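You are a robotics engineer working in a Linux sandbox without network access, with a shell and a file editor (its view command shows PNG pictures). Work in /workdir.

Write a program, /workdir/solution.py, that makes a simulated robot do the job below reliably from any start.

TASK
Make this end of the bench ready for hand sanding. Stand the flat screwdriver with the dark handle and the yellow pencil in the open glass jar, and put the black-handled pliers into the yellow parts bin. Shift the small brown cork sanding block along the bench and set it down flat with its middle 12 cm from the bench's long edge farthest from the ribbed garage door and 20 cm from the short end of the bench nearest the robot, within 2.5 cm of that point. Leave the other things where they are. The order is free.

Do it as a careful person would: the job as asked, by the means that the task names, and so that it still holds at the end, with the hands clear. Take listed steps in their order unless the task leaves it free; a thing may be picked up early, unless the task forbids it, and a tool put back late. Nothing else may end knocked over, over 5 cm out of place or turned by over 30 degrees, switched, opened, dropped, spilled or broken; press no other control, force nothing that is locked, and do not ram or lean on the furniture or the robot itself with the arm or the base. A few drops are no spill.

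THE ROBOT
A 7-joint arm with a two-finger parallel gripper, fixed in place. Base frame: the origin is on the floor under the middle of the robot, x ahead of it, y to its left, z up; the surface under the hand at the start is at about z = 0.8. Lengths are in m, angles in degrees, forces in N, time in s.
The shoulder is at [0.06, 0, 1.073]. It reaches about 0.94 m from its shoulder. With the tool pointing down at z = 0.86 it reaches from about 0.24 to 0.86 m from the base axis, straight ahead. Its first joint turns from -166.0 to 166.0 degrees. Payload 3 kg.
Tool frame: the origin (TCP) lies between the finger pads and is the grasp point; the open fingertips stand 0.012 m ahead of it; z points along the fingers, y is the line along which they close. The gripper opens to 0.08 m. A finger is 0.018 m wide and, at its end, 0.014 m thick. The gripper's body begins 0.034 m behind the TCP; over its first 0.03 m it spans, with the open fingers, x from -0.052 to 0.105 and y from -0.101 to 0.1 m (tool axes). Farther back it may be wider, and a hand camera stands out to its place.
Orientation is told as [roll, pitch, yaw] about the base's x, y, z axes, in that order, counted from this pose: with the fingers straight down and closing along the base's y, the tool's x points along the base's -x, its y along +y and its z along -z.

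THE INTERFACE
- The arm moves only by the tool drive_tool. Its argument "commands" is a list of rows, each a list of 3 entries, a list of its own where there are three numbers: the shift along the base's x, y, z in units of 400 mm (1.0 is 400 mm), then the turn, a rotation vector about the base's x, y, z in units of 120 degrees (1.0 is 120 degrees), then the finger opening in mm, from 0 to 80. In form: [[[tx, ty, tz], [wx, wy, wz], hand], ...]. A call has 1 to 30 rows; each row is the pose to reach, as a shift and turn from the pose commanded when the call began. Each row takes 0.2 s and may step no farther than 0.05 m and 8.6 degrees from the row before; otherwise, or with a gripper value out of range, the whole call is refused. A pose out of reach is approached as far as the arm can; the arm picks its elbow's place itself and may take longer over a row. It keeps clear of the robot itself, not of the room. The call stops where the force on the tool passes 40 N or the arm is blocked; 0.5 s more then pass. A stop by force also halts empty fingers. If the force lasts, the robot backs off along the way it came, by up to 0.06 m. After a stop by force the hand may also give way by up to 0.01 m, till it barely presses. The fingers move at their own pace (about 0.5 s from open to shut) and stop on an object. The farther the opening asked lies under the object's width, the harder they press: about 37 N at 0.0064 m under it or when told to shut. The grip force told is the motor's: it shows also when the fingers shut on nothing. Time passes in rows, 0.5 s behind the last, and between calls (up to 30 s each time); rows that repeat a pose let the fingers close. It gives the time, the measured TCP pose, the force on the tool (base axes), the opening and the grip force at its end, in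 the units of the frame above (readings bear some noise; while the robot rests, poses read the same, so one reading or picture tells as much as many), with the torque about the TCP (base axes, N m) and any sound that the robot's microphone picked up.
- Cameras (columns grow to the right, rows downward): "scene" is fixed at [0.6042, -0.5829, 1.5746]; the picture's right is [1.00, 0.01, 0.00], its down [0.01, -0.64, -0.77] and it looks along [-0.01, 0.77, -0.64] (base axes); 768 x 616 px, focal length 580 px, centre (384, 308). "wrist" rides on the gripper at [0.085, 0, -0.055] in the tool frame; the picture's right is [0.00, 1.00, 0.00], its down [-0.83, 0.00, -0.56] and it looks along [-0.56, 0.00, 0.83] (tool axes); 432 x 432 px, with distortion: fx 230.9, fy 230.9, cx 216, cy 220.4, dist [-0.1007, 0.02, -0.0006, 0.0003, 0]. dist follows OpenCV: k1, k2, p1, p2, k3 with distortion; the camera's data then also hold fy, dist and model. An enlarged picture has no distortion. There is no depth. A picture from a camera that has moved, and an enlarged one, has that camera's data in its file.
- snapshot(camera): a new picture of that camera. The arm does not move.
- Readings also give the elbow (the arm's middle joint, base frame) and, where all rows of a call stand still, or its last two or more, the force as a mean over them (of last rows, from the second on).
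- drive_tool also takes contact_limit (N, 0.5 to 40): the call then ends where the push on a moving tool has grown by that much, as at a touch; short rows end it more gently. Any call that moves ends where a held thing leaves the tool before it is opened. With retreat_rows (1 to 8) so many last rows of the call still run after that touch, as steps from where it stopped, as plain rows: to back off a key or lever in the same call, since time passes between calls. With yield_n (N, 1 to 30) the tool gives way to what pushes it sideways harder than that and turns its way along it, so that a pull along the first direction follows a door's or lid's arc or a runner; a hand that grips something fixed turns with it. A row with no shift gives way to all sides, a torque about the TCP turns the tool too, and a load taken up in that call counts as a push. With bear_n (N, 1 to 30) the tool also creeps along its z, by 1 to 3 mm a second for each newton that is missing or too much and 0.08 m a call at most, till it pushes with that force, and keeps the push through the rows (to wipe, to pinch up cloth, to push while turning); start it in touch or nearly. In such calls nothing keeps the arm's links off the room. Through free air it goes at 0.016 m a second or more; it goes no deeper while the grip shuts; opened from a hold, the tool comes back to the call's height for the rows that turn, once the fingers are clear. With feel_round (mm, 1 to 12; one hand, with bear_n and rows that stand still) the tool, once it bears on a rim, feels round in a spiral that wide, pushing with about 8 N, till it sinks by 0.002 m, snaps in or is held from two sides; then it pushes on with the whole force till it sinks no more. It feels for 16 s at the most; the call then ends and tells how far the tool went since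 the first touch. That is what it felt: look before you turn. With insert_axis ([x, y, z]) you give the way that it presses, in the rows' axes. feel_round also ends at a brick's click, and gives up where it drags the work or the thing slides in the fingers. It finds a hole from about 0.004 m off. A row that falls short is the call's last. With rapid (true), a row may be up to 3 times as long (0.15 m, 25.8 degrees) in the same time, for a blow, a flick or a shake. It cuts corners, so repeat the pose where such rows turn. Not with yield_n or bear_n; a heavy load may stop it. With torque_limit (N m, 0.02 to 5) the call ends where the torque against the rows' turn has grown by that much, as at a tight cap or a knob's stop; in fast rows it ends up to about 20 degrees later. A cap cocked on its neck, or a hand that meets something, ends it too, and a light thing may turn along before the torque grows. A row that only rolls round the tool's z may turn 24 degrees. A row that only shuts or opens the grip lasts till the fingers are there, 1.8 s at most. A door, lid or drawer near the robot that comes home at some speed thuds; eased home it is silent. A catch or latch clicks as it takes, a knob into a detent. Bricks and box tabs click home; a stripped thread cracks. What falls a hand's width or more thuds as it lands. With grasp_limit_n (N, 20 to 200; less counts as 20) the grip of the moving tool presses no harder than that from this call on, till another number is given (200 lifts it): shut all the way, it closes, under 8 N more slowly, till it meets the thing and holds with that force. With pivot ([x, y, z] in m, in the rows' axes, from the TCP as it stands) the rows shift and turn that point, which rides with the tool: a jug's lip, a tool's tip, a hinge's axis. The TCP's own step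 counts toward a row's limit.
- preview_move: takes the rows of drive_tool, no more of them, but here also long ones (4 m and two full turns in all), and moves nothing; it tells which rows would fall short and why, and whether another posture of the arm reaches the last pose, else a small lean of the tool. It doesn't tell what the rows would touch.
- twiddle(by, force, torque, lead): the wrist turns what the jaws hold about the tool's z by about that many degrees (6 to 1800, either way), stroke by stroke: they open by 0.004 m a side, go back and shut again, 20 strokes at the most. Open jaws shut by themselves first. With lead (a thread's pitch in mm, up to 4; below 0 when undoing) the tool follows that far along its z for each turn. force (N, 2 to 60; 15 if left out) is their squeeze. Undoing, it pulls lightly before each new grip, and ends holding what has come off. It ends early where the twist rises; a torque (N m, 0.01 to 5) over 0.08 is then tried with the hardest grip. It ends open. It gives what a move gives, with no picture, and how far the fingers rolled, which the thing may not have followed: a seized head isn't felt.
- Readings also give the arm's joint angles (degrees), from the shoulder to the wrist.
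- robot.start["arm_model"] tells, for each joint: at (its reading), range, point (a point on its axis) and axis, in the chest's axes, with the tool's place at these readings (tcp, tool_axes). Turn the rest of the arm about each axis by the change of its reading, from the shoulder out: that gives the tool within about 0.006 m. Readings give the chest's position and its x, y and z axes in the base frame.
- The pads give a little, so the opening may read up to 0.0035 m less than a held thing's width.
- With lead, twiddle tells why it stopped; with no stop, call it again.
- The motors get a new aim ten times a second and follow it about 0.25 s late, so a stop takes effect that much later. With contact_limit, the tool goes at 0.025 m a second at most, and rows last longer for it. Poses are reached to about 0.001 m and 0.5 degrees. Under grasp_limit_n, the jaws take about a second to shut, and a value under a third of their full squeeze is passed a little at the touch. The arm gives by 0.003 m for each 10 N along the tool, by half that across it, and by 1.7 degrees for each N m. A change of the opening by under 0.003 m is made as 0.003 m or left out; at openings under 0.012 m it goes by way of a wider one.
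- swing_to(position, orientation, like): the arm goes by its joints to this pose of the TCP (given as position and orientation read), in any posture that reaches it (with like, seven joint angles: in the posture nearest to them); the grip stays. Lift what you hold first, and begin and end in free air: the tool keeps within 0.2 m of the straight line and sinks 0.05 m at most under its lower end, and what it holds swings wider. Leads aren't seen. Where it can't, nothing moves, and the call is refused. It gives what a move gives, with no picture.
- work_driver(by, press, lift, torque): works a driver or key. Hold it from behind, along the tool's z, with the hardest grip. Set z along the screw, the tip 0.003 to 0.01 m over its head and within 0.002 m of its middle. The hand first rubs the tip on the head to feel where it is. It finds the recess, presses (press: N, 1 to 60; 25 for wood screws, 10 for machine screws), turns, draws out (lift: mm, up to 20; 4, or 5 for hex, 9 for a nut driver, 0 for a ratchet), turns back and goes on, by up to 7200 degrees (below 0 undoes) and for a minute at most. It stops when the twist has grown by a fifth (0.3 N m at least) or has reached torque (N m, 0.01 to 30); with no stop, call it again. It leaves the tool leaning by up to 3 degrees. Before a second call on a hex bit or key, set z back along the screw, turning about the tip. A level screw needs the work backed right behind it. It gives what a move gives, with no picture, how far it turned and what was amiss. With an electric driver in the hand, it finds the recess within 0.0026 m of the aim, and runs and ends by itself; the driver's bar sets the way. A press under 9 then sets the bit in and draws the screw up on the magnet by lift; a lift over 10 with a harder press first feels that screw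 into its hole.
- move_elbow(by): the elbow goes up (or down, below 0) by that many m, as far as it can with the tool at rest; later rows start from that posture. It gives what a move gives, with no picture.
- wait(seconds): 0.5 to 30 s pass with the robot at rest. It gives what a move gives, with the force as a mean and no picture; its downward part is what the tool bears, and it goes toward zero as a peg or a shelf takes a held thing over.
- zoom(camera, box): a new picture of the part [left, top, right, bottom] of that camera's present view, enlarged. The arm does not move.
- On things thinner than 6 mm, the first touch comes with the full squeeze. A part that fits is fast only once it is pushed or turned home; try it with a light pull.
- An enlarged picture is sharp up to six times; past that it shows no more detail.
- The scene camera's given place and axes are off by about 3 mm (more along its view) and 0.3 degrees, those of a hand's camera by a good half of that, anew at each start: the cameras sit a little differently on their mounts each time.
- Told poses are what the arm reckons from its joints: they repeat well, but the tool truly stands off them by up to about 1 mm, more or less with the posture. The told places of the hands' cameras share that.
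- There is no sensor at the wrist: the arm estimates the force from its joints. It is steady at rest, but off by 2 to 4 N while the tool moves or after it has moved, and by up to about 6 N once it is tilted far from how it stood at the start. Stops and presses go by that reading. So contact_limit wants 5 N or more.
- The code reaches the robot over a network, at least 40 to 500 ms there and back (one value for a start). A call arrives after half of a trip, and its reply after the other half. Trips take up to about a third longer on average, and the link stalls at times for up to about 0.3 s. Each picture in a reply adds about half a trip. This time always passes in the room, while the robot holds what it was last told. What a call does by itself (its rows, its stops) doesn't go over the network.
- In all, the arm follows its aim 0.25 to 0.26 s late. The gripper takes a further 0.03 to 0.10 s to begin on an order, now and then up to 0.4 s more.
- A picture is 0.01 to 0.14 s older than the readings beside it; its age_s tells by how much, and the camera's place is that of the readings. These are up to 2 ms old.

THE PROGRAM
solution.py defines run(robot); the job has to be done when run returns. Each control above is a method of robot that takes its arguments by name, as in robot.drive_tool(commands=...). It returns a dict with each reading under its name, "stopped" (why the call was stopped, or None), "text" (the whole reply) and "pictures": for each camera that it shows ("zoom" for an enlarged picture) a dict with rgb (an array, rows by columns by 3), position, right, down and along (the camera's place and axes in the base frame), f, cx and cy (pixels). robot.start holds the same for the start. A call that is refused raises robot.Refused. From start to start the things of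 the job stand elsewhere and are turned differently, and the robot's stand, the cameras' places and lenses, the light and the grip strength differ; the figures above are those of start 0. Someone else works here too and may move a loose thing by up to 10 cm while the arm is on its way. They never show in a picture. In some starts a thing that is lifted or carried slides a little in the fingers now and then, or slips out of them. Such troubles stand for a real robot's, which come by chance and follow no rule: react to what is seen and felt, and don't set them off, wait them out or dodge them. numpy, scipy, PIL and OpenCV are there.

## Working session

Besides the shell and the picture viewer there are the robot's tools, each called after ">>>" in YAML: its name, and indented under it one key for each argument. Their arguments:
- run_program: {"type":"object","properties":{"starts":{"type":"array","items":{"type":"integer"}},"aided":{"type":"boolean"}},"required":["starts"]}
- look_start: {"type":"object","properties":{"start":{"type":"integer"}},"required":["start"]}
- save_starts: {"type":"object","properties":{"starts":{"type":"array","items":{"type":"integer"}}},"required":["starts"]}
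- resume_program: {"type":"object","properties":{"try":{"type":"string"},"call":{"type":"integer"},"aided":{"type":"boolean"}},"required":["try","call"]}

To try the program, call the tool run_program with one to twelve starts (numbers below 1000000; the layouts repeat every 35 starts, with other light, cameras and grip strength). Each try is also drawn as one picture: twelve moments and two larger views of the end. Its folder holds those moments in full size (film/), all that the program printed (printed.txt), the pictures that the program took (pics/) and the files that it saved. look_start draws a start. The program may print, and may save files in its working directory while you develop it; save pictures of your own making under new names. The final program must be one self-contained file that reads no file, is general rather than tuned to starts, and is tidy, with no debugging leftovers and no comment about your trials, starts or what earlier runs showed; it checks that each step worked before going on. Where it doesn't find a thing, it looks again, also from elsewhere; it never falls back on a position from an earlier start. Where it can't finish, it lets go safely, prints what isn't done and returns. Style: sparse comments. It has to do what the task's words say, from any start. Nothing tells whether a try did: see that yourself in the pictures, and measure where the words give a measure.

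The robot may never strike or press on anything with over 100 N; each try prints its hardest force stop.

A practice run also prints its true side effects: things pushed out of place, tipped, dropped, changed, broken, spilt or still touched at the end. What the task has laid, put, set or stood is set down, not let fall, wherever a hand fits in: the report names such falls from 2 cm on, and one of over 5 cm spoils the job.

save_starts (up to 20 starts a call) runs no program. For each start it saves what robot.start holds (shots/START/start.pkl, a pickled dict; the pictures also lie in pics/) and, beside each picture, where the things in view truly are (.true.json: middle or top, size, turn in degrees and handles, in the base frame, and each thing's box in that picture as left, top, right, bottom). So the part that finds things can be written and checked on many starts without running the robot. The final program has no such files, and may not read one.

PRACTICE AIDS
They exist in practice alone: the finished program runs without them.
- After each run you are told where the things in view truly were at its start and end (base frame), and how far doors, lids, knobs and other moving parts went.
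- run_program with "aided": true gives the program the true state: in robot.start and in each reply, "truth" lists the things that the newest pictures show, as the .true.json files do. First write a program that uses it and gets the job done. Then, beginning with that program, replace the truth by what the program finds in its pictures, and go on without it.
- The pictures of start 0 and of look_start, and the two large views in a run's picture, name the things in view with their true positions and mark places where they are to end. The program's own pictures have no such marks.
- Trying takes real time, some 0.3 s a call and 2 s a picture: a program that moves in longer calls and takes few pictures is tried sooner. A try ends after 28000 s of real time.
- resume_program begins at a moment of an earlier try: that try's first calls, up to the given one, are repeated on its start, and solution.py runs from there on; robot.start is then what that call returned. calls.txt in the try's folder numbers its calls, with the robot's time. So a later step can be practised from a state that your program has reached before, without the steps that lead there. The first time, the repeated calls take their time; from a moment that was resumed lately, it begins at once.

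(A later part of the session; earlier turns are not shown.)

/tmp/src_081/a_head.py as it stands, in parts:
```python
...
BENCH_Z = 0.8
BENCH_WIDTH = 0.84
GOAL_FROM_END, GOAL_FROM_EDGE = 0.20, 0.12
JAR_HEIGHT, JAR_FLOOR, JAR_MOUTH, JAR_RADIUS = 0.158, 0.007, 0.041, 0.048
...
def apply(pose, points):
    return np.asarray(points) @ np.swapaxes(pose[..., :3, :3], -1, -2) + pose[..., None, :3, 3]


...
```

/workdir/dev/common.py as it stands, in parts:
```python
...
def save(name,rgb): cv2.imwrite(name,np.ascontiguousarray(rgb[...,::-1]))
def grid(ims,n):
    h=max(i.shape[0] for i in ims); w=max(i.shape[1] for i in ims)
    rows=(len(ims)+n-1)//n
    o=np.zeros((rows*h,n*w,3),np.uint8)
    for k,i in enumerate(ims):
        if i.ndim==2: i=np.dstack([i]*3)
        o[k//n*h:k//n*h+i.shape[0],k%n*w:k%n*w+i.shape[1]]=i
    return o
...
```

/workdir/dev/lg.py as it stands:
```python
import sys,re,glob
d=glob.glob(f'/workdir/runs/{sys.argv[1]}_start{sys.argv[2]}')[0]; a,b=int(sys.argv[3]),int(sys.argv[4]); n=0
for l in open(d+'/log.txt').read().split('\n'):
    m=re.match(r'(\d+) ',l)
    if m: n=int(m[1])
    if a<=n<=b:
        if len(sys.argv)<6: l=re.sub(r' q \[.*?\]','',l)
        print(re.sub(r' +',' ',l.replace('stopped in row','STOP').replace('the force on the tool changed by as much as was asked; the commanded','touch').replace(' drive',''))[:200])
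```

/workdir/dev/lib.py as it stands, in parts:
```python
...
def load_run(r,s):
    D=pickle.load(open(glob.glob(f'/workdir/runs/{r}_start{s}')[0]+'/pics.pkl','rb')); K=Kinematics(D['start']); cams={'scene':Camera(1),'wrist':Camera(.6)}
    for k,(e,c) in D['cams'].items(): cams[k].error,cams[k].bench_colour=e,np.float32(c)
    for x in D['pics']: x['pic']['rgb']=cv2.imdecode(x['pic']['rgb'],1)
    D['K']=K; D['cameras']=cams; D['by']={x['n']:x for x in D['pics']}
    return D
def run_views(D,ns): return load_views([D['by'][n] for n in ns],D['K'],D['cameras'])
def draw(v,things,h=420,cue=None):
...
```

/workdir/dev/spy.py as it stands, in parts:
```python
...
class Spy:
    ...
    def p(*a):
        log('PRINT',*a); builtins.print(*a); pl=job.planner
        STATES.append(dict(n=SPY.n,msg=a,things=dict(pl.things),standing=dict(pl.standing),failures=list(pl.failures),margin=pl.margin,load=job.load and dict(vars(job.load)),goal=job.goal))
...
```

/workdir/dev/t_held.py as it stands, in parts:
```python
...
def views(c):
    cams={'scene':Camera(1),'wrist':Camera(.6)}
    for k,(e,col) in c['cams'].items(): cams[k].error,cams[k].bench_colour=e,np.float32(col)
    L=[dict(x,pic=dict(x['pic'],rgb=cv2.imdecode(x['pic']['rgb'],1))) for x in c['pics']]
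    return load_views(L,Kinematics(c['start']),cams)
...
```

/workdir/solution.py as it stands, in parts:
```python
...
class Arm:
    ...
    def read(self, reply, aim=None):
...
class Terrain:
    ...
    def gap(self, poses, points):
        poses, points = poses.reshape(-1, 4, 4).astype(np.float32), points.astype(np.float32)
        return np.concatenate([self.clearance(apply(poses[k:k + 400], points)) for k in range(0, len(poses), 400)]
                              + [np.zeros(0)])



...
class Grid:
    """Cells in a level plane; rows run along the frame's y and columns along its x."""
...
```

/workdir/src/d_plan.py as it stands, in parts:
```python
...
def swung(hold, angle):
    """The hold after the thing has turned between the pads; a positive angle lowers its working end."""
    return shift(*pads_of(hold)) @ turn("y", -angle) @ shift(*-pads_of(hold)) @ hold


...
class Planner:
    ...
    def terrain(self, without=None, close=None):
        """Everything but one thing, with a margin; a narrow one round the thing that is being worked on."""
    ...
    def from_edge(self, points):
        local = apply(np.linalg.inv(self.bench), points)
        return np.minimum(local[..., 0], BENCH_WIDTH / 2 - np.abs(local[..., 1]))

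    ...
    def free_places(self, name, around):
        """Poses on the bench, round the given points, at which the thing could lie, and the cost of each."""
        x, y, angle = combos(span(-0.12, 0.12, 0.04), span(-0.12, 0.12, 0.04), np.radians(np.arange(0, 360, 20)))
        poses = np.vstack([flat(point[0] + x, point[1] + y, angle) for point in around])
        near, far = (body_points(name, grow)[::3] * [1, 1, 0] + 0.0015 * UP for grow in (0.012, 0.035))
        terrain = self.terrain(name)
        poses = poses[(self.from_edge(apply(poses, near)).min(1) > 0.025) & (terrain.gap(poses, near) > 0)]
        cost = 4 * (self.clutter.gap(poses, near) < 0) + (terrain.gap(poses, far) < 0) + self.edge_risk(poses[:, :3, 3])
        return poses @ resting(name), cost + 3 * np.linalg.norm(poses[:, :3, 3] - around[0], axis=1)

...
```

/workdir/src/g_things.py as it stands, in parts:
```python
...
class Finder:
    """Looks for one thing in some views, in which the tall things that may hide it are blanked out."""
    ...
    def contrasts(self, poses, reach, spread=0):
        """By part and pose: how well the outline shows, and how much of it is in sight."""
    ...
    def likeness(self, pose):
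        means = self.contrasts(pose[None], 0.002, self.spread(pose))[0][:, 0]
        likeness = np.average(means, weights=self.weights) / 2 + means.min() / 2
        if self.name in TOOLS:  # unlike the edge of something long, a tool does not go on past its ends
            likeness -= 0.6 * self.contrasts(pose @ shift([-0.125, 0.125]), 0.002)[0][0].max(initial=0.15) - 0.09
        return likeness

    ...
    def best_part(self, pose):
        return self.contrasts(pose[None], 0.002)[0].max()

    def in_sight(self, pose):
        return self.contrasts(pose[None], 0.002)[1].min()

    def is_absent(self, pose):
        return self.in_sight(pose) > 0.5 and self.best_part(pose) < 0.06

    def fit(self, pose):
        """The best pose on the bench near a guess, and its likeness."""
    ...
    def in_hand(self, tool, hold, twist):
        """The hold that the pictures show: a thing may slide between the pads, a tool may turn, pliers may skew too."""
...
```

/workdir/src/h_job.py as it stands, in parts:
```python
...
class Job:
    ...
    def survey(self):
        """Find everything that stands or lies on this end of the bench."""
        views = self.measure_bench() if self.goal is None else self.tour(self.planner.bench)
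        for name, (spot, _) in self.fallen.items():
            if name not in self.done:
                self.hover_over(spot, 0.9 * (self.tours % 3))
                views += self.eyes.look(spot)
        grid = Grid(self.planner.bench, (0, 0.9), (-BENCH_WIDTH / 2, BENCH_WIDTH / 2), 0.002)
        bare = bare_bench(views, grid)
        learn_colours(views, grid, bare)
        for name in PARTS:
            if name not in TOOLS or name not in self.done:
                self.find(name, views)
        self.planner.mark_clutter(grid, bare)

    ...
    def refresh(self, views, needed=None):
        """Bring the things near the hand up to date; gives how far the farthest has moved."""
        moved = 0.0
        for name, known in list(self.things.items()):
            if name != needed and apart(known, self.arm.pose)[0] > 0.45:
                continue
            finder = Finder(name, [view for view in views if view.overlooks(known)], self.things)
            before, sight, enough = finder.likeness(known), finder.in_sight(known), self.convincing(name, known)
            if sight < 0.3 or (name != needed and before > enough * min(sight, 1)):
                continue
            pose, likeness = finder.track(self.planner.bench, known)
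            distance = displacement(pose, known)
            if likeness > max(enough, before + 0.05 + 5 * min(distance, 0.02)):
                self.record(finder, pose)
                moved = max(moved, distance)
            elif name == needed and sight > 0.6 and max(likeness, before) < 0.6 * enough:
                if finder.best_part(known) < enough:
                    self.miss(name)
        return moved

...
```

View /workdir/v.png

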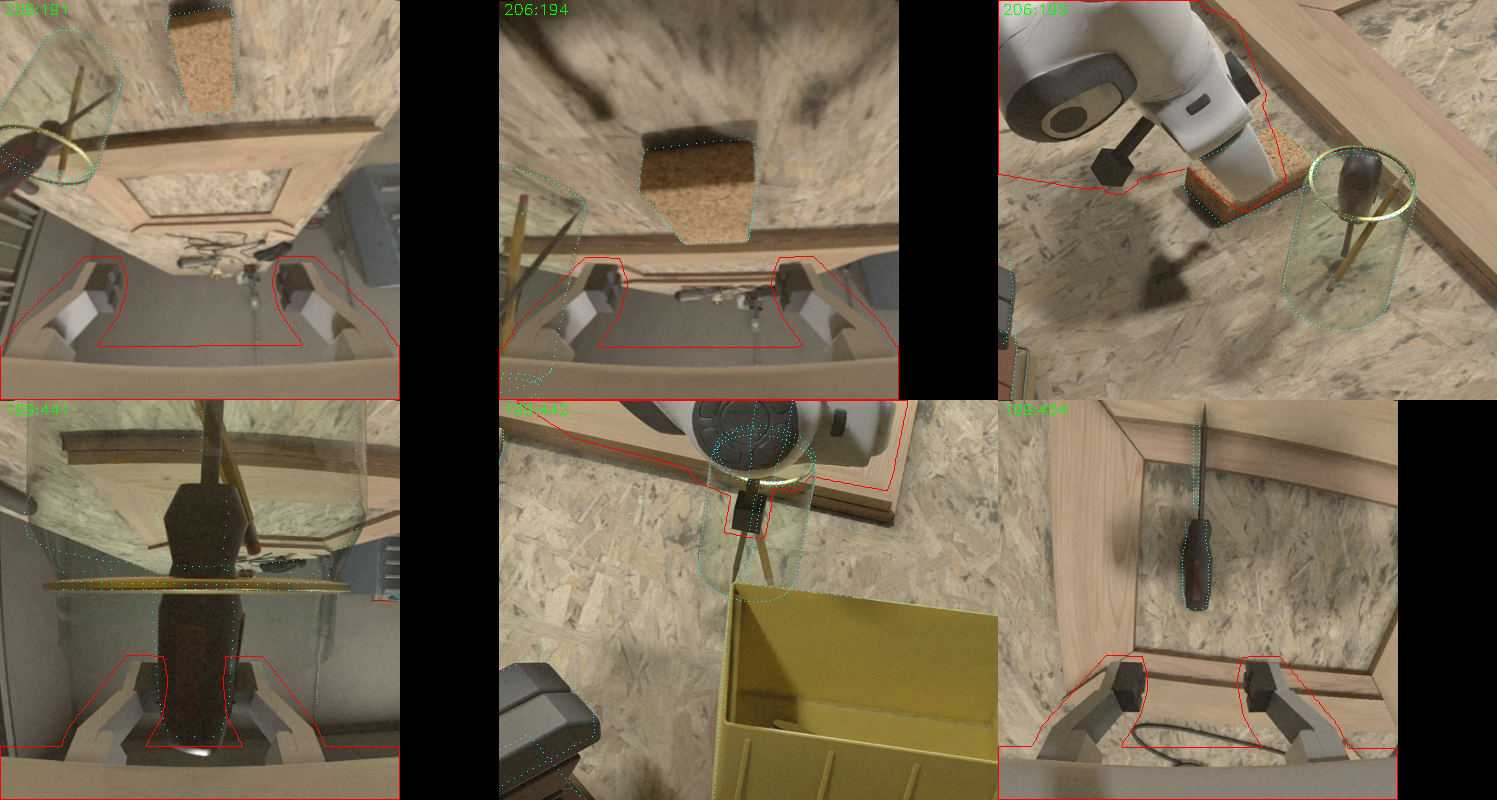

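```bash
cd /workdir/dev && cat > t_206.py <<'E'
from lib import *
D=load_run('083',206); V=run_views(D,[194,195]); th=D['by'][194]['things']; p=th['block']
ims=[]
for vs in ([V[0]],[V[1]],V):
    F=Finder('block',vs,th); q,l=F.fit(p); print(F.likeness(p),F.in_sight(p),'->',((q-p)[:2,3]*1000).round(),l)
for v in V:
    ims+=[draw(v,{'block':p,'block b':q},500),draw(v,{'block':p,'block b':q},500,'cork')]
D=load_run('083',202); 
for n in (210,211,213):
    x=D['by'][n]; v=run_views(D,[n])[0]; ims.append(draw(v,{'pliers':x['pose']@np.linalg.inv(D['by'][210]['held'][1])},500))
V=run_views(D,[210,211]); x=D['by'][210]; p=x['pose']@np.linalg.inv(x['held'][1]); F=Finder('pliers',V,{}); print(F.contrasts(p[None],.002))
for v in V: print(Finder('pliers',[v],{}).contrasts(p[None],.002))
save('/workdir/v.png',grid(ims,4))
E
python t_206.py; python lg.py 083 202 200 216 | cut -c1-140
```

```text
0.45984218554869016 0.8341463414634146 -> [ 2. -6.] 0.34879053803004
0.3989433170289032 0.32195121951219513 -> [-8. -0.] 0.5033839721679687
0.4906477193538548 1.1560975609756097 -> [-1.  0.] 0.406039547061656
(array([[0.61505027],
       [0.01492904]]), array([[0.34285714],
       [1.2       ]]))
(array([[0.        ],
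       [0.01492904]]), array([[0. ],
       [1.2]]))
(array([[0.61505027],
       [0.        ]]), array([[0.34285714],
       [0.        ]]))
202 503.1 [0.273, 0.478, 0.827] F 0.4 op 0.076 
203 507.4 [0.274, 0.478, 0.815] F 1.9 op 0.076 STOP 19: touch po 
204 508.2 [0.274, 0.478, 0.816] F 0.9 op 0.076 
207 510.2 [0.274, 0.479, 0.816] F 0.8 op 0.0545 
208 511.5 [0.273, 0.478, 0.835] F -1.5 op 0.0545 pliers t1 inhand [-37. -10. 32.] 
209 514.7 [0.273, 0.478, 1.078] F -2.3 op 0.0545 pliers t1 inhand [-38. -9. 31.] 
 hold pliers [-37. 0. 31.] 150 -> [-37. 0. 31.] 150
== put_in cpu 335
212 519.8 [0.764, 0.476, 1.104] F -2.2 op 0.0542 pliers t66 inhand [-36. -7. 37.] 
 see bin [0.798 0.501 0.8 ] -157 err [-3. 1.] [0.78]
 hold pliers [-37. 0. 31.] 150 -> [28. 0. 41.] 60
PRINT pliers: found no way into the bin with this hold
== put_aside cpu 337
== lay cpu 337
215 526.7 [0.216, 0.405, 1.116] F -2.1 op 0.0542 pliers t5 inhand [-36. -7. 36.] 
 hold pliers [28. 0. 41.] 60 -> [-34. 0. 33.] 147
```

View /workdir/v.png

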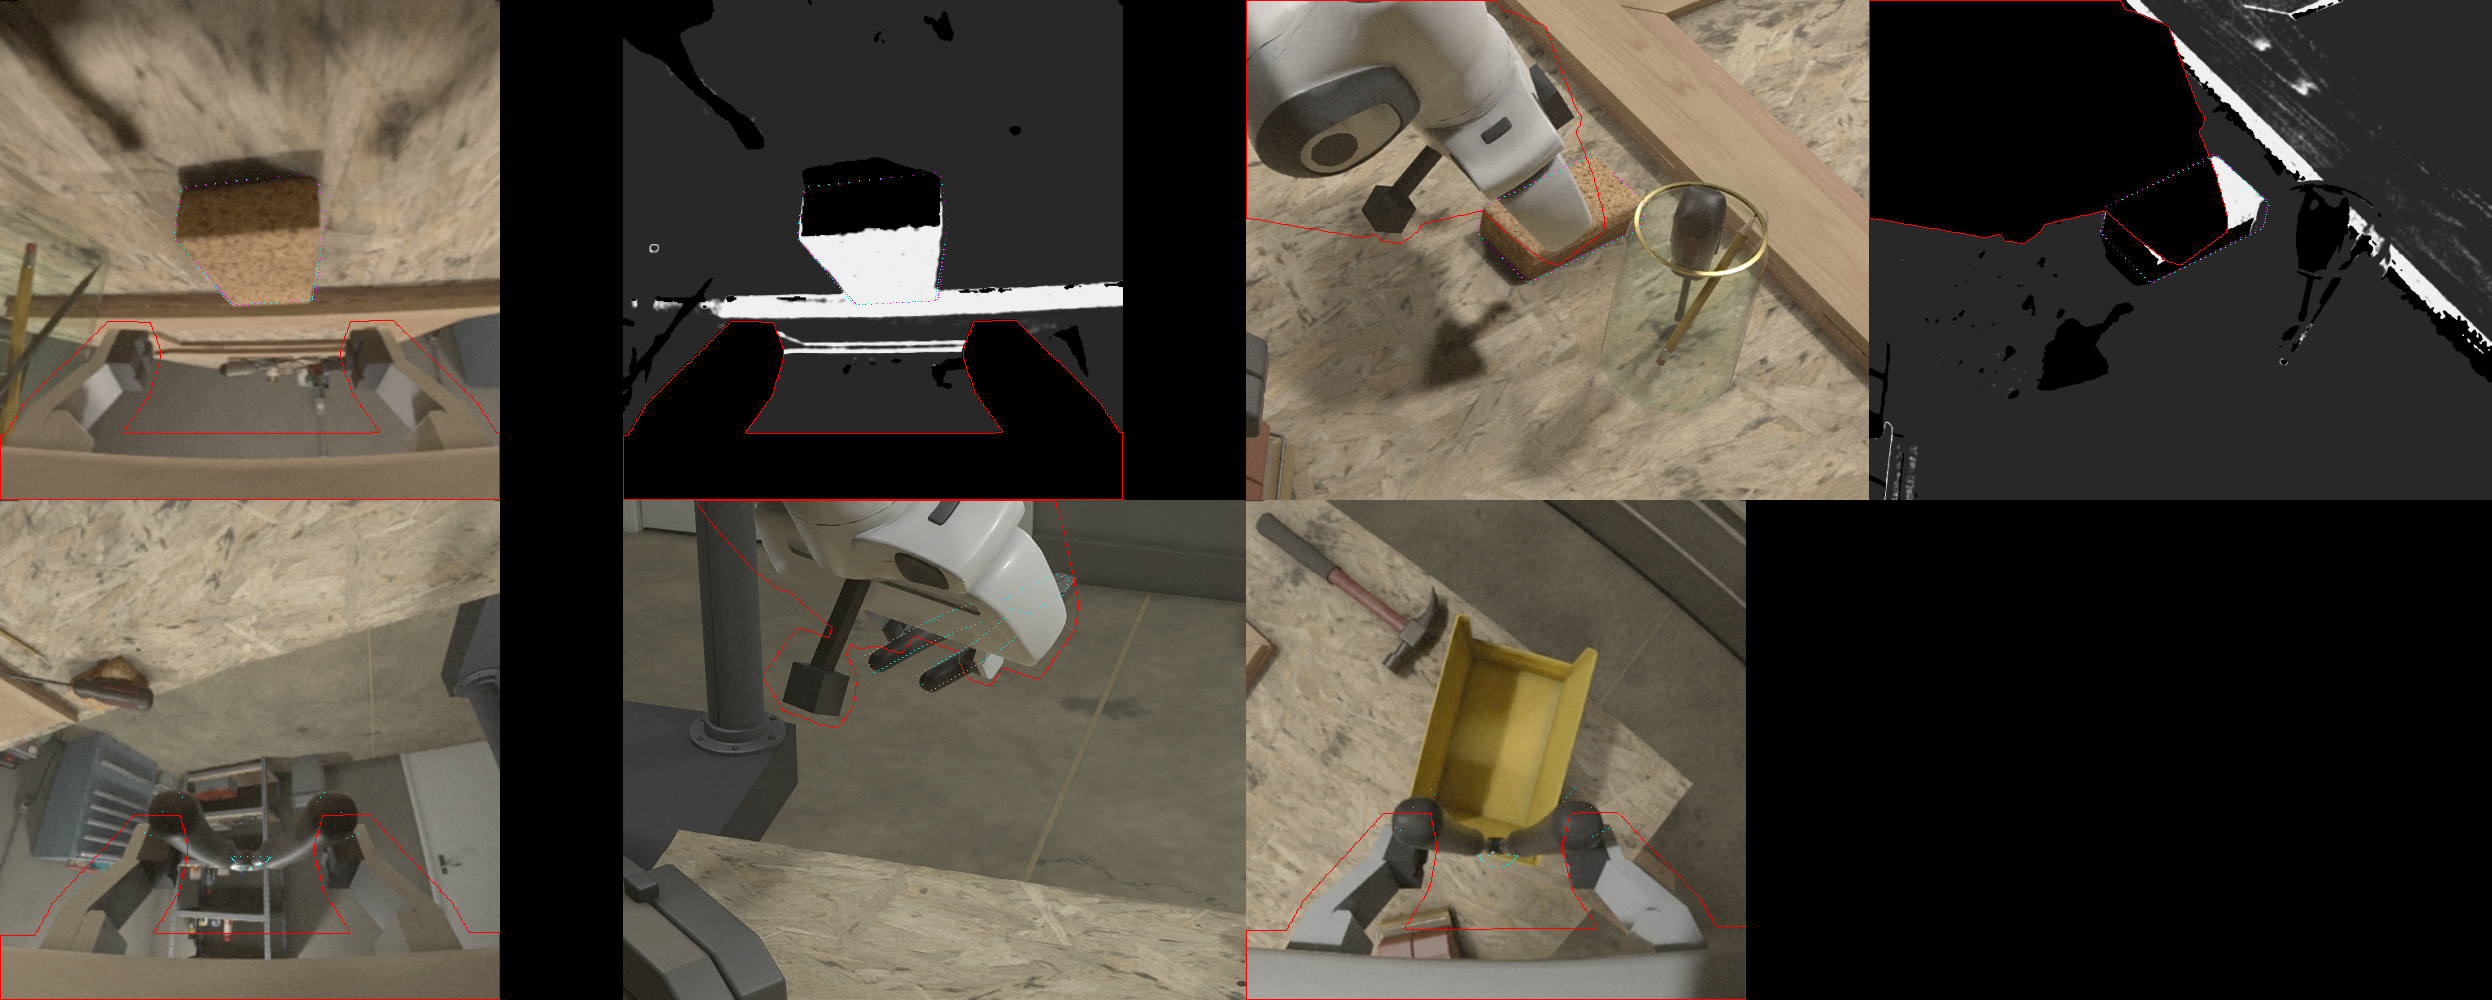

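```bash
cd /workdir/dev && cat t_blind2.py | head -40; cat > t_abs.py <<'E'
from lib import *
import sys
dirs=[d for d in sorted(glob.glob('/workdir/runs/0[5-8]*_start*')) if os.path.exists(d+'/pics.pkl')]
n=0
for d in dirs[int(sys.argv[1])::2]:
    try: D=load_run(d.split('/')[-1][:3],d.split('start')[1])
    except Exception: continue
    P=D['pics']
    for a,b in zip(P,P[1:]):
        if not(a['held'] and a['held'][0]=='pliers' and a['cam']=='wrist' and b['n']==a['n']+1 and 'pliers' in a['truth']): continue
        V=run_views(D,[a['n'],b['n']]); p=a['pose']@np.linalg.inv(a['held'][1]); n+=1
        F=Finder('pliers',V,{})
        if F.is_absent(p):
            W=Finder('pliers',V[:1],{}); c=np.array(b['truth']['pliers']['centre'])
            h=F.in_hand(a['pose'],a['held'][1],0); q=a['pose']@np.linalg.inv(h)
            g=a['pose']@np.linalg.inv(swung(a['held'][1],np.pi/2))
            print(d.split('/')[-1],a['n'],'err belief/fit/guess',[round(1000*np.linalg.norm(x[:3,3]-c)) for x in (p,q,g)],'still absent',F.is_absent(q),'wrist',W.is_absent(q),W.contrasts(q[None],.002)[1].ravel().round(2),flush=True)
print(n)
E
(python t_abs.py 0 > /tmp/a.txt & python t_abs.py 1 > /tmp/b.txt; wait); cat /tmp/a.txt /tmp/b.txt
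```

```text
from lib import *
import sys,time
G=dict(globals()); exec(open('/tmp/g_old.py').read(),G); Old=G['Finder']
ds=[d for d in sorted(glob.glob('/workdir/runs/0[2-9]*_start*')) if os.path.exists(d+'/pics.pkl')][int(sys.argv[1])::2]
N=M=ok=0
for d in ds:
    r,s=d.split('/')[-1].split('_start')
    try: D=load_run(r,s)
    except Exception as e: continue
    for x in D['pics']:
        if x['cam']!='wrist' or not x['held'] or x['n']+1 not in D['by']: continue
        name=x['held'][0]
        V=run_views(D,[x['n'],x['n']+1]); tool,hold=x['pose'],x['held'][1]; f=Finder(name,V,{})
        P=tool@np.linalg.inv(hold); am=f.contrasts(P[None],.002)[1][:,0]; N+=1
        t=x['truth'].get({'screwdriver':'flat screwdriver','block':'sanding block'}.get(name,name))
        err=lambda h:1000*np.linalg.norm((tool@np.linalg.inv(h))[:3,3]-t['centre']) if t else -1
        if am[0]<=.3<am.max():
            h=f.in_hand(tool,hold,0.0); M+=1
            if h is not hold: print('CHANGED',name,f"{r}:{s}:{x['n']}",am.round(2),'d%.0f'%np.degrees(tilt_of(h)-tilt_of(hold)),'e%.0f -> %.0f'%(err(hold),err(h)),flush=True)
        if name=='pliers' and tool[2,3]>1 and am[0]>.5 and hold[0,0]>0 and f.score(P[None],2)[0]>.3:
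            ang=np.arctan2(hold[0,0],hold[0,2]); fake=swung(hold,ang+np.radians(50))
            h=f.in_hand(tool,fake,0.0); d_=np.degrees(tilt_of(h)-tilt_of(hold)); ho=Old(name,V,{}).in_hand(tool,fake,0.0)
            print('fake',f"{r}:{s}:{x['n']}",'from %.0f'%np.degrees(ang+np.radians(50)),'new %.0f old %.0f'%(d_,np.degrees(tilt_of(ho)-tilt_of(hold))),flush=True)
print(N,M)
055_start179 2 err belief/fit/guess [101, 101, 12] still absent True wrist True [0.81 1.2 ]
055_start179 5 err belief/fit/guess [102, 102, 12] still absent True wrist True [0.81 1.2 ]
079_start246 123 err belief/fit/guess [29, 8, 49] still absent False wrist False [0.54 1.2 ]
083_start199 271 err belief/fit/guess [11, 7, 79] still absent False wrist False [0.  1.2]
083_start199 294 err belief/fit/guess [22, 7, 99] still absent False wrist False [0.  1.2]
98
056_start179 2 err belief/fit/guess [101, 101, 12] still absent True wrist True [0.81 1.2 ]
079_start253 63 err belief/fit/guess [75, 75, 19] still absent True wrist True [0.64 1.2 ]
079_start253 68 err belief/fit/guess [77, 77, 18] still absent True wrist True [0.62 1.2 ]
080_start113 63 err belief/fit/guess [43, 9, 54] still absent False wrist False [0.6 1.2]
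080_start253 87 err belief/fit/guess [80, 80, 16] still absent True wrist True [0.64 1.2 ]
080_start253 138 err belief/fit/guess [30, 10, 48] still absent False wrist False [0.54 1.2 ]
083_start202 213 err belief/fit/guess [9, 9, 64] still absent True wrist False [0.  1.2]
083_start202 216 err belief/fit/guess [63, 7, 94] still absent False wrist False [0.  1.2]
81
```

```bash
cd /workdir && python - <<'E'
def sub(p,a,b):
    s=open(p).read(); assert s.count(a)==1,(p,a,s.count(a)); open(p,'w').write(s.replace(a,b))
sub('src/g_things.py','''        return self.in_sight(pose) > 0.5 and self.best_part(pose) < 0.06
''','''        """Whether no view shows the thing, although the first one would see it side on."""
        return Finder(self.name, self.views[:1], {}).in_sight(pose) > 0.5 and self.best_part(pose) < 0.06
''')
sub('src/h_job.py','''before + 0.05 + 5 * min(distance, 0.02)):''','''before + (0.05 + 5 * min(distance, 0.02)) / min(1, 2 * sight)):''')
sub('src/h_job.py','''Grid(self.planner.bench, (0, 0.9), (''','''Grid(self.planner.bench, (0, WORK_LENGTH), (''')
sub('src/a_head.py','''BENCH_WIDTH = 0.84
''','''BENCH_WIDTH, WORK_LENGTH = 0.84, 0.9
''')
sub('src/d_plan.py','''        poses = poses[(self.from_edge(apply(poses, near)).min(1) > 0.025) & (terrain.gap(poses, near) > 0)]
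''','''        poses = poses[apply(np.linalg.inv(self.bench), poses[:, :3, 3])[:, 0] < WORK_LENGTH - 0.15]
        poses = poses[(self.from_edge(apply(poses, near)).min(1) > 0.025) & (terrain.gap(poses, near) > 0)]
''')
E
awk 'length>120{print FILENAME": "FNR}' src/*.py; ./final.sh; cp solution.py /tmp/solution_084.py; rm -rf /tmp/src_084; cp -r src /tmp/src_084
```

```text
(no output)
```

>>> run_program:
  starts: [270,271,272,273,274,275,276,277,278,279,280,281]

```text
start 270: the program ran to its end; ended at 329 s after 164 calls; force stops 0; side effects: none; picture: runs/084_start270/film.png
truly, at the start (base frame, m): flat screwdriver middle [0.279, 0.376, 0.813], turned -78.0 degrees; brush jar middle [0.396, 0.774, 0.879], turned -134.0 degrees; pencil middle [0.339, 0.494, 0.804], turned -32.0 degrees; pliers middle [0.334, 0.179, 0.808], turned 38.0 degrees; parts bin middle [0.67, 0.664, 0.862], turned -36.0 degrees; sanding block middle [0.161, 0.584, 0.815], turned -45.0 degrees; sheet sander switch middle [0.561, 0.331, 0.969], slid to 0.0 (shut 0.0, open 0.01); sheet sander middle [0.562, 0.322, 0.883], turned 97.0 degrees; rear paper clamp middle [0.546, 0.259, 0.819], turned to -0.0 degrees (shut 0.0, open 70.0); front paper clamp middle [0.524, 0.439, 0.819], turned to -0.0 degrees (shut 0.0, open 70.0)
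truly, at the end (base frame, m): flat screwdriver middle [0.394, 0.774, 0.904], turned 124.0 degrees; brush jar middle [0.396, 0.774, 0.879], turned -134.0 degrees; pencil middle [0.4, 0.781, 0.872], turned -15.0 degrees; parts bin middle [0.67, 0.664, 0.862], turned -36.0 degrees; sanding block middle [0.353, 0.243, 0.815], turned -45.0 degrees; sheet sander switch middle [0.561, 0.331, 0.969], slid to 0.0 (shut 0.0, open 0.01); rear paper clamp middle [0.546, 0.259, 0.819], turned to -0.0 degrees (shut 0.0, open 70.0); sheet sander middle [0.562, 0.322, 0.883], turned 97.0 degrees; front paper clamp middle [0.524, 0.439, 0.819], turned to -0.0 degrees (shut 0.0, open 70.0)
truly, parts that move: sheet sander switch slides from 0 (shut) to 10 (open) mm: 0 at the start, 0 to 0 on the way, 0 at the end; rear paper clamp turns from 0 (shut) to 70 (open) degrees: -0 at the start, -0 to -0 on the way, -0 at the end; front paper clamp turns from 0 (shut) to 70 (open) degrees: -0 at the start, -0 to -0 on the way, -0 at the end

start 271: the program ran to its end; ended at 494 s after 218 calls; force stops 1, the hardest at 40 N; side effects: none; picture: runs/084_start271/film.png
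truly, at the start (base frame, m): flat screwdriver middle [0.164, 0.569, 0.813], turned -123.0 degrees; brush jar middle [0.371, 0.764, 0.879], turned -33.0 degrees; pencil middle [0.289, 0.609, 0.804], turned -77.0 degrees; pliers middle [0.146, 0.343, 0.808], turned 90.0 degrees; parts bin middle [0.737, 0.528, 0.862], turned -121.0 degrees; sanding block middle [0.191, 0.778, 0.815], turned -90.0 degrees; sheet sander switch middle [0.331, 0.337, 0.969], slid to 0.0 (shut 0.0, open 0.01)
truly, at the end (base frame, m): flat screwdriver middle [0.374, 0.764, 0.904], turned -75.0 degrees; brush jar middle [0.371, 0.764, 0.879], turned -33.0 degrees; pencil middle [0.367, 0.767, 0.865], turned 30.0 degrees; pliers middle [0.757, 0.524, 0.812], turned 177.0 degrees; parts bin middle [0.737, 0.528, 0.862], turned -121.0 degrees; sanding block middle [0.119, 0.421, 0.815], turned 75.0 degrees; sheet sander switch middle [0.331, 0.337, 0.969], slid to 0.0 (shut 0.0, open 0.01); rear paper clamp middle [0.27, 0.297, 0.819], turned to -0.0 degrees (shut 0.0, open 70.0); sheet sander middle [0.325, 0.33, 0.883], turned 52.0 degrees; front paper clamp middle [0.381, 0.44, 0.819], turned to -0.0 degrees (shut 0.0, open 70.0)
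truly, parts that move: sheet sander switch slides from 0 (shut) to 10 (open) mm: 0 at the start, 0 to 0 on the way, 0 at the end; front paper clamp turns from 0 (shut) to 70 (open) degrees: -0 at the start, -0 to -0 on the way, -0 at the end; rear paper clamp turns from 0 (shut) to 70 (open) degrees: -0 at the start, -0 to -0 on the way, -0 at the end
pencil: cannot see the pencil in the jar

start 272: the program ran to its end; ended at 1291 s after 467 calls; force stops 0; side effects: none; picture: runs/084_start272/film.png
truly, at the start (base frame, m): flat screwdriver middle [0.264, 0.569, 0.813], turned -123.0 degrees; brush jar middle [0.415, 0.79, 0.879], turned -156.0 degrees; pencil middle [0.389, 0.609, 0.804], turned -77.0 degrees; pliers middle [0.17, 0.293, 0.808], turned 23.0 degrees; parts bin middle [0.801, 0.5, 0.862], turned 113.0 degrees; sanding block middle [0.164, 0.762, 0.815], turned -90.0 degrees
truly, at the end (base frame, m): flat screwdriver middle [0.427, 0.779, 0.911], turned 137.0 degrees; brush jar middle [0.415, 0.79, 0.879], turned -156.0 degrees; pencil middle [0.42, 0.802, 0.874], turned -32.0 degrees; parts bin middle [0.843, 0.521, 0.862], turned 108.0 degrees; sanding block middle [0.22, 0.421, 0.815], turned -90.0 degrees; sheet sander switch middle [0.431, 0.337, 0.969], slid to 0.0 (shut 0.0, open 0.01); rear paper clamp middle [0.37, 0.297, 0.819], turned to -0.0 degrees (shut 0.0, open 70.0); sheet sander middle [0.425, 0.33, 0.883], turned 52.0 degrees; front paper clamp middle [0.481, 0.44, 0.819], turned to -0.0 degrees (shut 0.0, open 70.0)
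truly, parts that move: sheet sander switch slides from 0 (shut) to 10 (open) mm: 0 at the start, 0 to 0 on the way, 0 at the end; front paper clamp turns from 0 (shut) to 70 (open) degrees: -0 at the start, -0 to -0 on the way, -0 at the end; rear paper clamp turns from 0 (shut) to 70 (open) degrees: -0 at the start, -0 to -0 on the way, -0 at the end
pliers: the pliers slipped out of the fingers
pliers: the pliers slipped out of the fingers
pliers: found no way to bring the pliers into the bin
screwdriver: the screwdriver slid in the fingers, which calls for a fresh grip
screwdriver: the screwdriver slipped out of the fingers
pliers: found no way to bring the pliers into the bin
pliers: found no way to bring the pliers into the bin
pliers: found no way to bring the pliers into the bin

start 273: the program ran to its end; ended at 279 s after 137 calls; force stops 0; side effects: none; picture: runs/084_start273/film.png
truly, at the start (base frame, m): flat screwdriver middle [0.137, 0.447, 0.813], turned -78.0 degrees; brush jar middle [0.307, 0.844, 0.879], turned -39.0 degrees; pencil middle [0.198, 0.564, 0.804], turned -32.0 degrees; pliers middle [0.26, 0.197, 0.808], turned -79.0 degrees; parts bin middle [0.559, 0.712, 0.862], turned -161.0 degrees; sanding block middle [0.011, 0.399, 0.815], turned -45.0 degrees; sheet sander switch middle [0.42, 0.402, 0.969], slid to 0.0 (shut 0.0, open 0.01); sheet sander middle [0.421, 0.393, 0.883], turned 97.0 degrees; rear paper clamp middle [0.405, 0.33, 0.819], turned to -0.0 degrees (shut 0.0, open 70.0)
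truly, at the end (base frame, m): flat screwdriver middle [0.307, 0.843, 0.903], turned -73.0 degrees; brush jar middle [0.307, 0.844, 0.879], turned -39.0 degrees; pencil middle [0.315, 0.86, 0.876], turned -11.0 degrees; pliers middle [0.551, 0.729, 0.812], turned -102.0 degrees; parts bin middle [0.559, 0.713, 0.862], turned -161.0 degrees; sanding block middle [0.21, 0.311, 0.815], turned -45.0 degrees; sheet sander switch middle [0.42, 0.402, 0.969], slid to 0.0 (shut 0.0, open 0.01); rear paper clamp middle [0.405, 0.33, 0.819], turned to -0.0 degrees (shut 0.0, open 70.0); sheet sander middle [0.421, 0.393, 0.883], turned 97.0 degrees; front paper clamp middle [0.382, 0.51, 0.819], turned to -0.0 degrees (shut 0.0, open 70.0)
truly, parts that move: sheet sander switch slides from 0 (shut) to 10 (open) mm: 0 at the start, 0 to 0 on the way, 0 at the end; rear paper clamp turns from 0 (shut) to 70 (open) degrees: -0 at the start, -0 to -0 on the way, -0 at the end; front paper clamp turns from 0 (shut) to 70 (open) degrees: -0 at the start, -0 to -0 on the way, -0 at the end

start 274: the program ran to its end; ended at 501 s after 207 calls; force stops 0; side effects: none; picture: runs/084_start274/film.png
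truly, at the start (base frame, m): flat screwdriver middle [0.518, 0.428, 0.813], turned -168.0 degrees; brush jar middle [0.769, 0.45, 0.879], turned -101.0 degrees; pencil middle [0.635, 0.368, 0.804], turned -122.0 degrees; pliers middle [0.217, 0.327, 0.808], turned 42.0 degrees; parts bin middle [0.8, 0.035, 0.862], turned -59.0 degrees; sanding block middle [0.581, 0.639, 0.815], turned -135.0 degrees; sheet sander switch middle [0.473, 0.146, 0.969], slid to 0.0 (shut 0.0, open 0.01); sheet sander middle [0.464, 0.145, 0.883], turned 7.0 degrees; rear paper clamp middle [0.401, 0.161, 0.819], turned to -0.0 degrees (shut 0.0, open 70.0); front paper clamp middle [0.58, 0.183, 0.819], turned to -0.0 degrees (shut 0.0, open 70.0)
truly, at the end (base frame, m): flat screwdriver middle [0.768, 0.431, 0.911], turned 94.0 degrees; brush jar middle [0.769, 0.45, 0.879], turned -101.0 degrees; pencil middle [0.785, 0.459, 0.876], turned -54.0 degrees; parts bin middle [0.804, 0.044, 0.862], turned -59.0 degrees; sanding block middle [0.382, 0.354, 0.815], turned 45.0 degrees; rear paper clamp middle [0.401, 0.161, 0.819], turned to -0.0 degrees (shut 0.0, open 70.0); sheet sander middle [0.464, 0.145, 0.883], turned 7.0 degrees; front paper clamp middle [0.58, 0.183, 0.819], turned to -0.0 degrees (shut 0.0, open 70.0)
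truly, parts that move: sheet sander switch slides from 0 (shut) to 10 (open) mm: 0 at the start, 0 to 0 on the way, 0 at the end; rear paper clamp turns from 0 (shut) to 70 (open) degrees: -0 at the start, -0 to -0 on the way, -0 at the end; front paper clamp turns from 0 (shut) to 70 (open) degrees: -0 at the start, -0 to -0 on the way, -0 at the end

start 275: the program ran to its end; ended at 276 s after 142 calls; force stops 0; side effects: none; picture: runs/084_start275/film.png
truly, at the start (base frame, m): flat screwdriver middle [0.569, 0.236, 0.813], turned 147.0 degrees; brush jar middle [0.743, -0.174, 0.879], turned -123.0 degrees; pencil middle [0.609, 0.111, 0.804], turned -167.0 degrees; pliers middle [0.325, 0.364, 0.808], turned -21.0 degrees; parts bin middle [0.382, -0.219, 0.862], turned -6.0 degrees; sanding block middle [0.592, 0.369, 0.815], turned 180.0 degrees; bench top top [1.44, -0.021, 0.8], turned 180.0 degrees; sheet sander switch middle [0.337, 0.069, 0.969], slid to 0.0 (shut 0.0, open 0.01); sheet sander middle [0.33, 0.074, 0.883], turned -38.0 degrees
truly, at the end (base frame, m): flat screwdriver middle [0.744, -0.173, 0.904], turned 101.0 degrees; brush jar middle [0.743, -0.174, 0.879], turned -123.0 degrees; pencil middle [0.738, -0.17, 0.87], turned 31.0 degrees; pliers middle [0.373, -0.221, 0.812], turned -98.0 degrees; parts bin middle [0.382, -0.22, 0.862], turned -6.0 degrees; sanding block middle [0.421, 0.277, 0.815], turned -180.0 degrees; sheet sander switch middle [0.337, 0.069, 0.969], slid to 0.0 (shut 0.0, open 0.01); rear paper clamp middle [0.297, 0.13, 0.819], turned to -0.0 degrees (shut 0.0, open 70.0); sheet sander middle [0.33, 0.074, 0.883], turned -38.0 degrees; front paper clamp middle [0.44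, 0.019, 0.819], turned to -0.0 degrees (shut 0.0, open 70.0)
truly, parts that move: sheet sander switch slides from 0 (shut) to 10 (open) mm: 0 at the start, 0 to 0 on the way, 0 at the end; front paper clamp turns from 0 (shut) to 70 (open) degrees: -0 at the start, -0 to -0 on the way, -0 at the end; rear paper clamp turns from 0 (shut) to 70 (open) degrees: -0 at the start, -0 to -0 on the way, -0 at the end

start 276: the program ran to its end; ended at 402 s after 175 calls; force stops 0; side effects: none; picture: runs/084_start276/film.png
truly, at the start (base frame, m): flat screwdriver middle [0.114, 0.619, 0.813], turned -123.0 degrees; brush jar middle [0.384, 0.802, 0.879], turned 41.0 degrees; pencil middle [0.239, 0.659, 0.804], turned -77.0 degrees; pliers middle [0.062, 0.381, 0.808], turned -105.0 degrees; parts bin middle [0.667, 0.503, 0.862], turned -20.0 degrees; sanding block middle [0.232, 0.821, 0.815], turned -90.0 degrees; bench top top [0.37, 1.49, 0.8], turned -90.0 degrees; sheet sander switch middle [0.281, 0.387, 0.969], slid to 0.0 (shut 0.0, open 0.01)
truly, at the end (base frame, m): flat screwdriver middle [0.385, 0.803, 0.904], turned 16.0 degrees; brush jar middle [0.384, 0.802, 0.879], turned 41.0 degrees; pencil middle [0.39, 0.822, 0.876], turned -2.0 degrees; pliers middle [0.663, 0.504, 0.812], turned -109.0 degrees; parts bin middle [0.667, 0.503, 0.862], turned -20.0 degrees; sanding block middle [0.07, 0.47, 0.815], turned 90.0 degrees; bench top top [0.37, 1.49, 0.8], turned -90.0 degrees; sheet sander switch middle [0.281, 0.387, 0.969], slid to 0.0 (shut 0.0, open 0.01); sheet sander middle [0.275, 0.38, 0.883], turned 52.0 degrees; rear paper clamp middle [0.22, 0.347, 0.819], turned to -0.0 degrees (shut 0.0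, open 70.0); front paper clamp middle [0.331, 0.49, 0.819], turned to -0.0 degrees (shut 0.0, open 70.0)
truly, parts that move: sheet sander switch slides from 0 (shut) to 10 (open) mm: 0 at the start, 0 to 0 on the way, 0 at the end; front paper clamp turns from 0 (shut) to 70 (open) degrees: -0 at the start, -0 to -0 on the way, -0 at the end; rear paper clamp turns from 0 (shut) to 70 (open) degrees: -0 at the start, -0 to -0 on the way, -0 at the end

start 277: the program ran to its end; ended at 377 s after 166 calls; force stops 0; side effects: none; picture: runs/084_start277/film.png
truly, at the start (base frame, m): flat screwdriver middle [0.414, 0.019, 0.813], turned -123.0 degrees; brush jar middle [0.746, 0.193, 0.879], turned 107.0 degrees; pencil middle [0.539, 0.059, 0.804], turned -77.0 degrees; pliers middle [0.287, -0.218, 0.808], turned -70.0 degrees; parts bin middle [0.904, -0.041, 0.862], turned -167.0 degrees; sanding block middle [0.393, 0.192, 0.815], turned -90.0 degrees; sheet sander switch middle [0.581, -0.213, 0.969], slid to 0.0 (shut 0.0, open 0.01); sheet sander middle [0.575, -0.22, 0.883], turned 52.0 degrees; front paper clamp middle [0.631, -0.11, 0.819], turned to -0.0 degrees (shut 0.0, open 70.0); rear paper clamp middle [0.52, -0.253, 0.819], turned to -0.0 degrees (shut 0.0, open 70.0)
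truly, at the end (base frame, m): flat screwdriver middle [0.744, 0.194, 0.903], turned 104.0 degrees; brush jar middle [0.746, 0.193, 0.879], turned 107.0 degrees; pencil middle [0.748, 0.208, 0.874], turned 43.0 degrees; pliers middle [0.915, -0.047, 0.812], turned 135.0 degrees; parts bin middle [0.904, -0.041, 0.862], turned -167.0 degrees; sanding block middle [0.371, -0.128, 0.815], turned 90.0 degrees; sheet sander switch middle [0.581, -0.213, 0.969], slid to 0.0 (shut 0.0, open 0.01); rear paper clamp middle [0.52, -0.253, 0.819], turned to -0.0 degrees (shut 0.0, open 70.0); sheet sander middle [0.575, -0.22, 0.883], turned 52.0 degrees; front paper clamp middle [0.631, -0.11, 0.819], turned to -0.0 degrees (shut 0.0, open 70.0)
truly, parts that move: sheet sander switch slides from 0 (shut) to 10 (open) mm: 0 at the start, 0 to 0 on the way, 0 at the end; front paper clamp turns from 0 (shut) to 70 (open) degrees: -0 at the start, -0 to -0 on the way, -0 at the end; rear paper clamp turns from 0 (shut) to 70 (open) degrees: -0 at the start, -0 to -0 on the way, -0 at the end

start 278: the program ran to its end; ended at 343 s after 167 calls; force stops 0; side effects: none; picture: runs/084_start278/film.png
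truly, at the start (base frame, m): flat screwdriver middle [0.114, 0.619, 0.813], turned -123.0 degrees; brush jar middle [0.459, 0.831, 0.879], turned 51.0 degrees; pencil middle [0.239, 0.659, 0.804], turned -77.0 degrees; pliers middle [0.049, 0.333, 0.808], turned -63.0 degrees; parts bin middle [0.681, 0.508, 0.862], turned -58.0 degrees; sanding block middle [0.115, 0.836, 0.815], turned -90.0 degrees; sheet sander switch middle [0.281, 0.387, 0.969], slid to 0.0 (shut 0.0, open 0.01); sheet sander middle [0.275, 0.38, 0.883], turned 52.0 degrees
truly, at the end (base frame, m): flat screwdriver middle [0.445, 0.824, 0.911], turned 29.0 degrees; brush jar middle [0.459, 0.831, 0.879], turned 51.0 degrees; pencil middle [0.471, 0.842, 0.875], turned -27.0 degrees; parts bin middle [0.68, 0.507, 0.862], turned -58.0 degrees; sanding block middle [0.07, 0.471, 0.815], turned 90.0 degrees; sheet sander switch middle [0.281, 0.387, 0.969], slid to 0.0 (shut 0.0, open 0.01); rear paper clamp middle [0.22, 0.347, 0.819], turned to -0.0 degrees (shut 0.0, open 70.0); sheet sander middle [0.275, 0.38, 0.883], turned 52.0 degrees; front paper clamp middle [0.331, 0.49, 0.819], turned to -0.0 degrees (shut 0.0, open 70.0)
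truly, parts that move: sheet sander switch slides from 0 (shut) to 10 (open) mm: 0 at the start, 0 to 0 on the way, 0 at the end; front paper clamp turns from 0 (shut) to 70 (open) degrees: -0 at the start, -0 to -0 on the way, -0 at the end; rear paper clamp turns from 0 (shut) to 70 (open) degrees: -0 at the start, -0 to -0 on the way, -0 at the end
pencil: cannot see the pencil in the jar

start 279: the program ran to its end; ended at 344 s after 173 calls; force stops 0; side effects: none; picture: runs/084_start279/film.png
truly, at the start (base frame, m): flat screwdriver middle [0.414, 0.019, 0.813], turned -123.0 degrees; brush jar middle [0.665, 0.238, 0.879], turned -180.0 degrees; pencil middle [0.539, 0.059, 0.804], turned -77.0 degrees; pliers middle [0.303, -0.22, 0.808], turned 44.0 degrees; parts bin middle [0.899, -0.041, 0.862], turned 9.0 degrees; sanding block middle [0.569, 0.209, 0.815], turned -90.0 degrees; sheet sander switch middle [0.581, -0.213, 0.969], slid to 0.0 (shut 0.0, open 0.01); sheet sander middle [0.575, -0.22, 0.883], turned 52.0 degrees; rear paper clamp middle [0.52, -0.253, 0.819], turned to -0.0 degrees (shut 0.0, open 70.0); front paper clamp middle [0.631, -0.11, 0.819], turned to -0.0 degrees (shut 0.0, open 70.0)
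truly, at the end (base frame, m): flat screwdriver middle [0.665, 0.237, 0.904], turned -68.0 degrees; brush jar middle [0.665, 0.238, 0.879], turned -179.0 degrees; pencil middle [0.664, 0.244, 0.865], turned 117.0 degrees; pliers middle [0.905, -0.044, 0.812], turned 128.0 degrees; parts bin middle [0.899, -0.041, 0.862], turned 8.0 degrees; sanding block middle [0.37, -0.128, 0.815], turned -90.0 degrees; sheet sander switch middle [0.581, -0.213, 0.969], slid to 0.0 (shut 0.0, open 0.01); rear paper clamp middle [0.52, -0.253, 0.819], turned to -0.0 degrees (shut 0.0, open 70.0); sheet sander middle [0.575, -0.22, 0.883], turned 52.0 degrees; front paper clamp middle [0.631, -0.11, 0.819], turned to -0.0 degrees (shut 0.0, open 70.0)
truly, parts that move: sheet sander switch slides from 0 (shut) to 10 (open) mm: 0 at the start, 0 to 0 on the way, 0 at the end; rear paper clamp turns from 0 (shut) to 70 (open) degrees: -0 at the start, -0 to -0 on the way, -0 at the end; front paper clamp turns from 0 (shut) to 70 (open) degrees: -0 at the start, -0 to -0 on the way, -0 at the end

start 280: the program ran to its end; ended at 399 s after 221 calls; force stops 0; side effects: none; picture: runs/084_start280/film.png
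truly, at the start (base frame, m): flat screwdriver middle [0.526, 0.058, 0.813], turned -78.0 degrees; brush jar middle [0.701, 0.351, 0.879], turned 168.0 degrees; pencil middle [0.587, 0.176, 0.804], turned -32.0 degrees; pliers middle [0.721, -0.15, 0.808], turned 140.0 degrees; parts bin middle [0.892, 0.306, 0.862], turned -51.0 degrees; sanding block middle [0.402, 0.214, 0.815], turned -45.0 degrees; bench top top [0.092, 0.856, 0.8], turned -45.0 degrees; long mitred rail middle [0.387, 0.409, 0.819], turned 43.0 degrees; picture frame middle [0.262, 0.552, 0.806], turned -45.0 degrees
truly, at the end (base frame, m): flat screwdriver middle [0.7, 0.352, 0.903], turned 107.0 degrees; brush jar middle [0.701, 0.351, 0.879], turned 168.0 degrees; pencil middle [0.708, 0.355, 0.872], turned -47.0 degrees; pliers middle [0.898, 0.33, 0.812], turned -165.0 degrees; parts bin middle [0.892, 0.306, 0.862], turned -51.0 degrees; sanding block middle [0.6, -0.077, 0.815], turned -45.0 degrees; bench top top [0.092, 0.856, 0.8], turned -45.0 degrees; sheet sander switch middle [0.809, 0.013, 0.969], slid to 0.0 (shut 0.0, open 0.01); rear paper clamp middle [0.794, -0.058, 0.819], turned to -0.0 degrees (shut 0.0, open 70.0); sheet sander middle [0.81, 0.004, 0.883], turned 97.0 degrees; front paper clamp middle [0.771, 0.121, 0.819], turned to -0.0 degrees (shut 0.0, open 70.0)
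truly, parts that move: sheet sander switch slides from 0 (shut) to 10 (open) mm: 0 at the start, 0 to 0 on the way, 0 at the end; front paper clamp turns from 0 (shut) to 70 (open) degrees: -0 at the start, -0 to -0 on the way, -0 at the end; rear paper clamp turns from 0 (shut) to 70 (open) degrees: -0 at the start, -0 to -0 on the way, -0 at the end

start 281: the program ran to its end; ended at 624 s after 262 calls; force stops 0; side effects: none; picture: runs/084_start281/film.png
truly, at the start (base frame, m): flat screwdriver middle [0.431, 0.464, 0.813], turned -33.0 degrees; brush jar middle [0.292, 0.645, 0.879], turned 103.0 degrees; pencil middle [0.391, 0.589, 0.804], turned 13.0 degrees; pliers middle [0.693, 0.365, 0.808], turned 159.0 degrees; parts bin middle [0.382, 0.846, 0.862], turned -83.0 degrees; sanding block middle [0.256, 0.486, 0.815], turned 0.0 degrees; bench top top [-0.44, 0.72, 0.8], turned 0.0 degrees; long mitred rail middle [0.085, 0.613, 0.819], turned 88.0 degrees; picture frame middle [-0.105, 0.626, 0.806], turned 0.0 degrees
truly, at the end (base frame, m): flat screwdriver middle [0.291, 0.643, 0.904], turned 171.0 degrees; brush jar middle [0.292, 0.645, 0.879], turned 103.0 degrees; pencil middle [0.293, 0.631, 0.874], turned 93.0 degrees; pliers middle [0.381, 0.848, 0.812], turned -143.0 degrees; parts bin middle [0.383, 0.846, 0.862], turned -82.0 degrees; sanding block middle [0.579, 0.422, 0.815], turned 179.0 degrees; bench top top [-0.44, 0.72, 0.8], turned 0.0 degrees; sheet sander switch middle [0.663, 0.631, 0.969], slid to 0.0 (shut 0.0, open 0.01); rear paper clamp middle [0.703, 0.57, 0.819], turned to -0.0 degrees (shut 0.0, open 70.0); sheet sander middle [0.67, 0.625, 0.883], turned 142.0 degrees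; front paper clamp middle [0.56, 0.681, 0.819], turned to -0.0 degrees (shut 0.0, open 70.0)
truly, parts that move: sheet sander switch slides from 0 (shut) to 10 (open) mm: 0 at the start, 0 to 0 on the way, 0 at the end; front paper clamp turns from 0 (shut) to 70 (open) degrees: -0 at the start, -0 to -0 on the way, -0 at the end; rear paper clamp turns from 0 (shut) to 70 (open) degrees: -0 at the start, -0 to -0 on the way, -0 at the end
pencil: the pencil slipped out of the fingers
pencil: the pencil slipped out of the fingers
```

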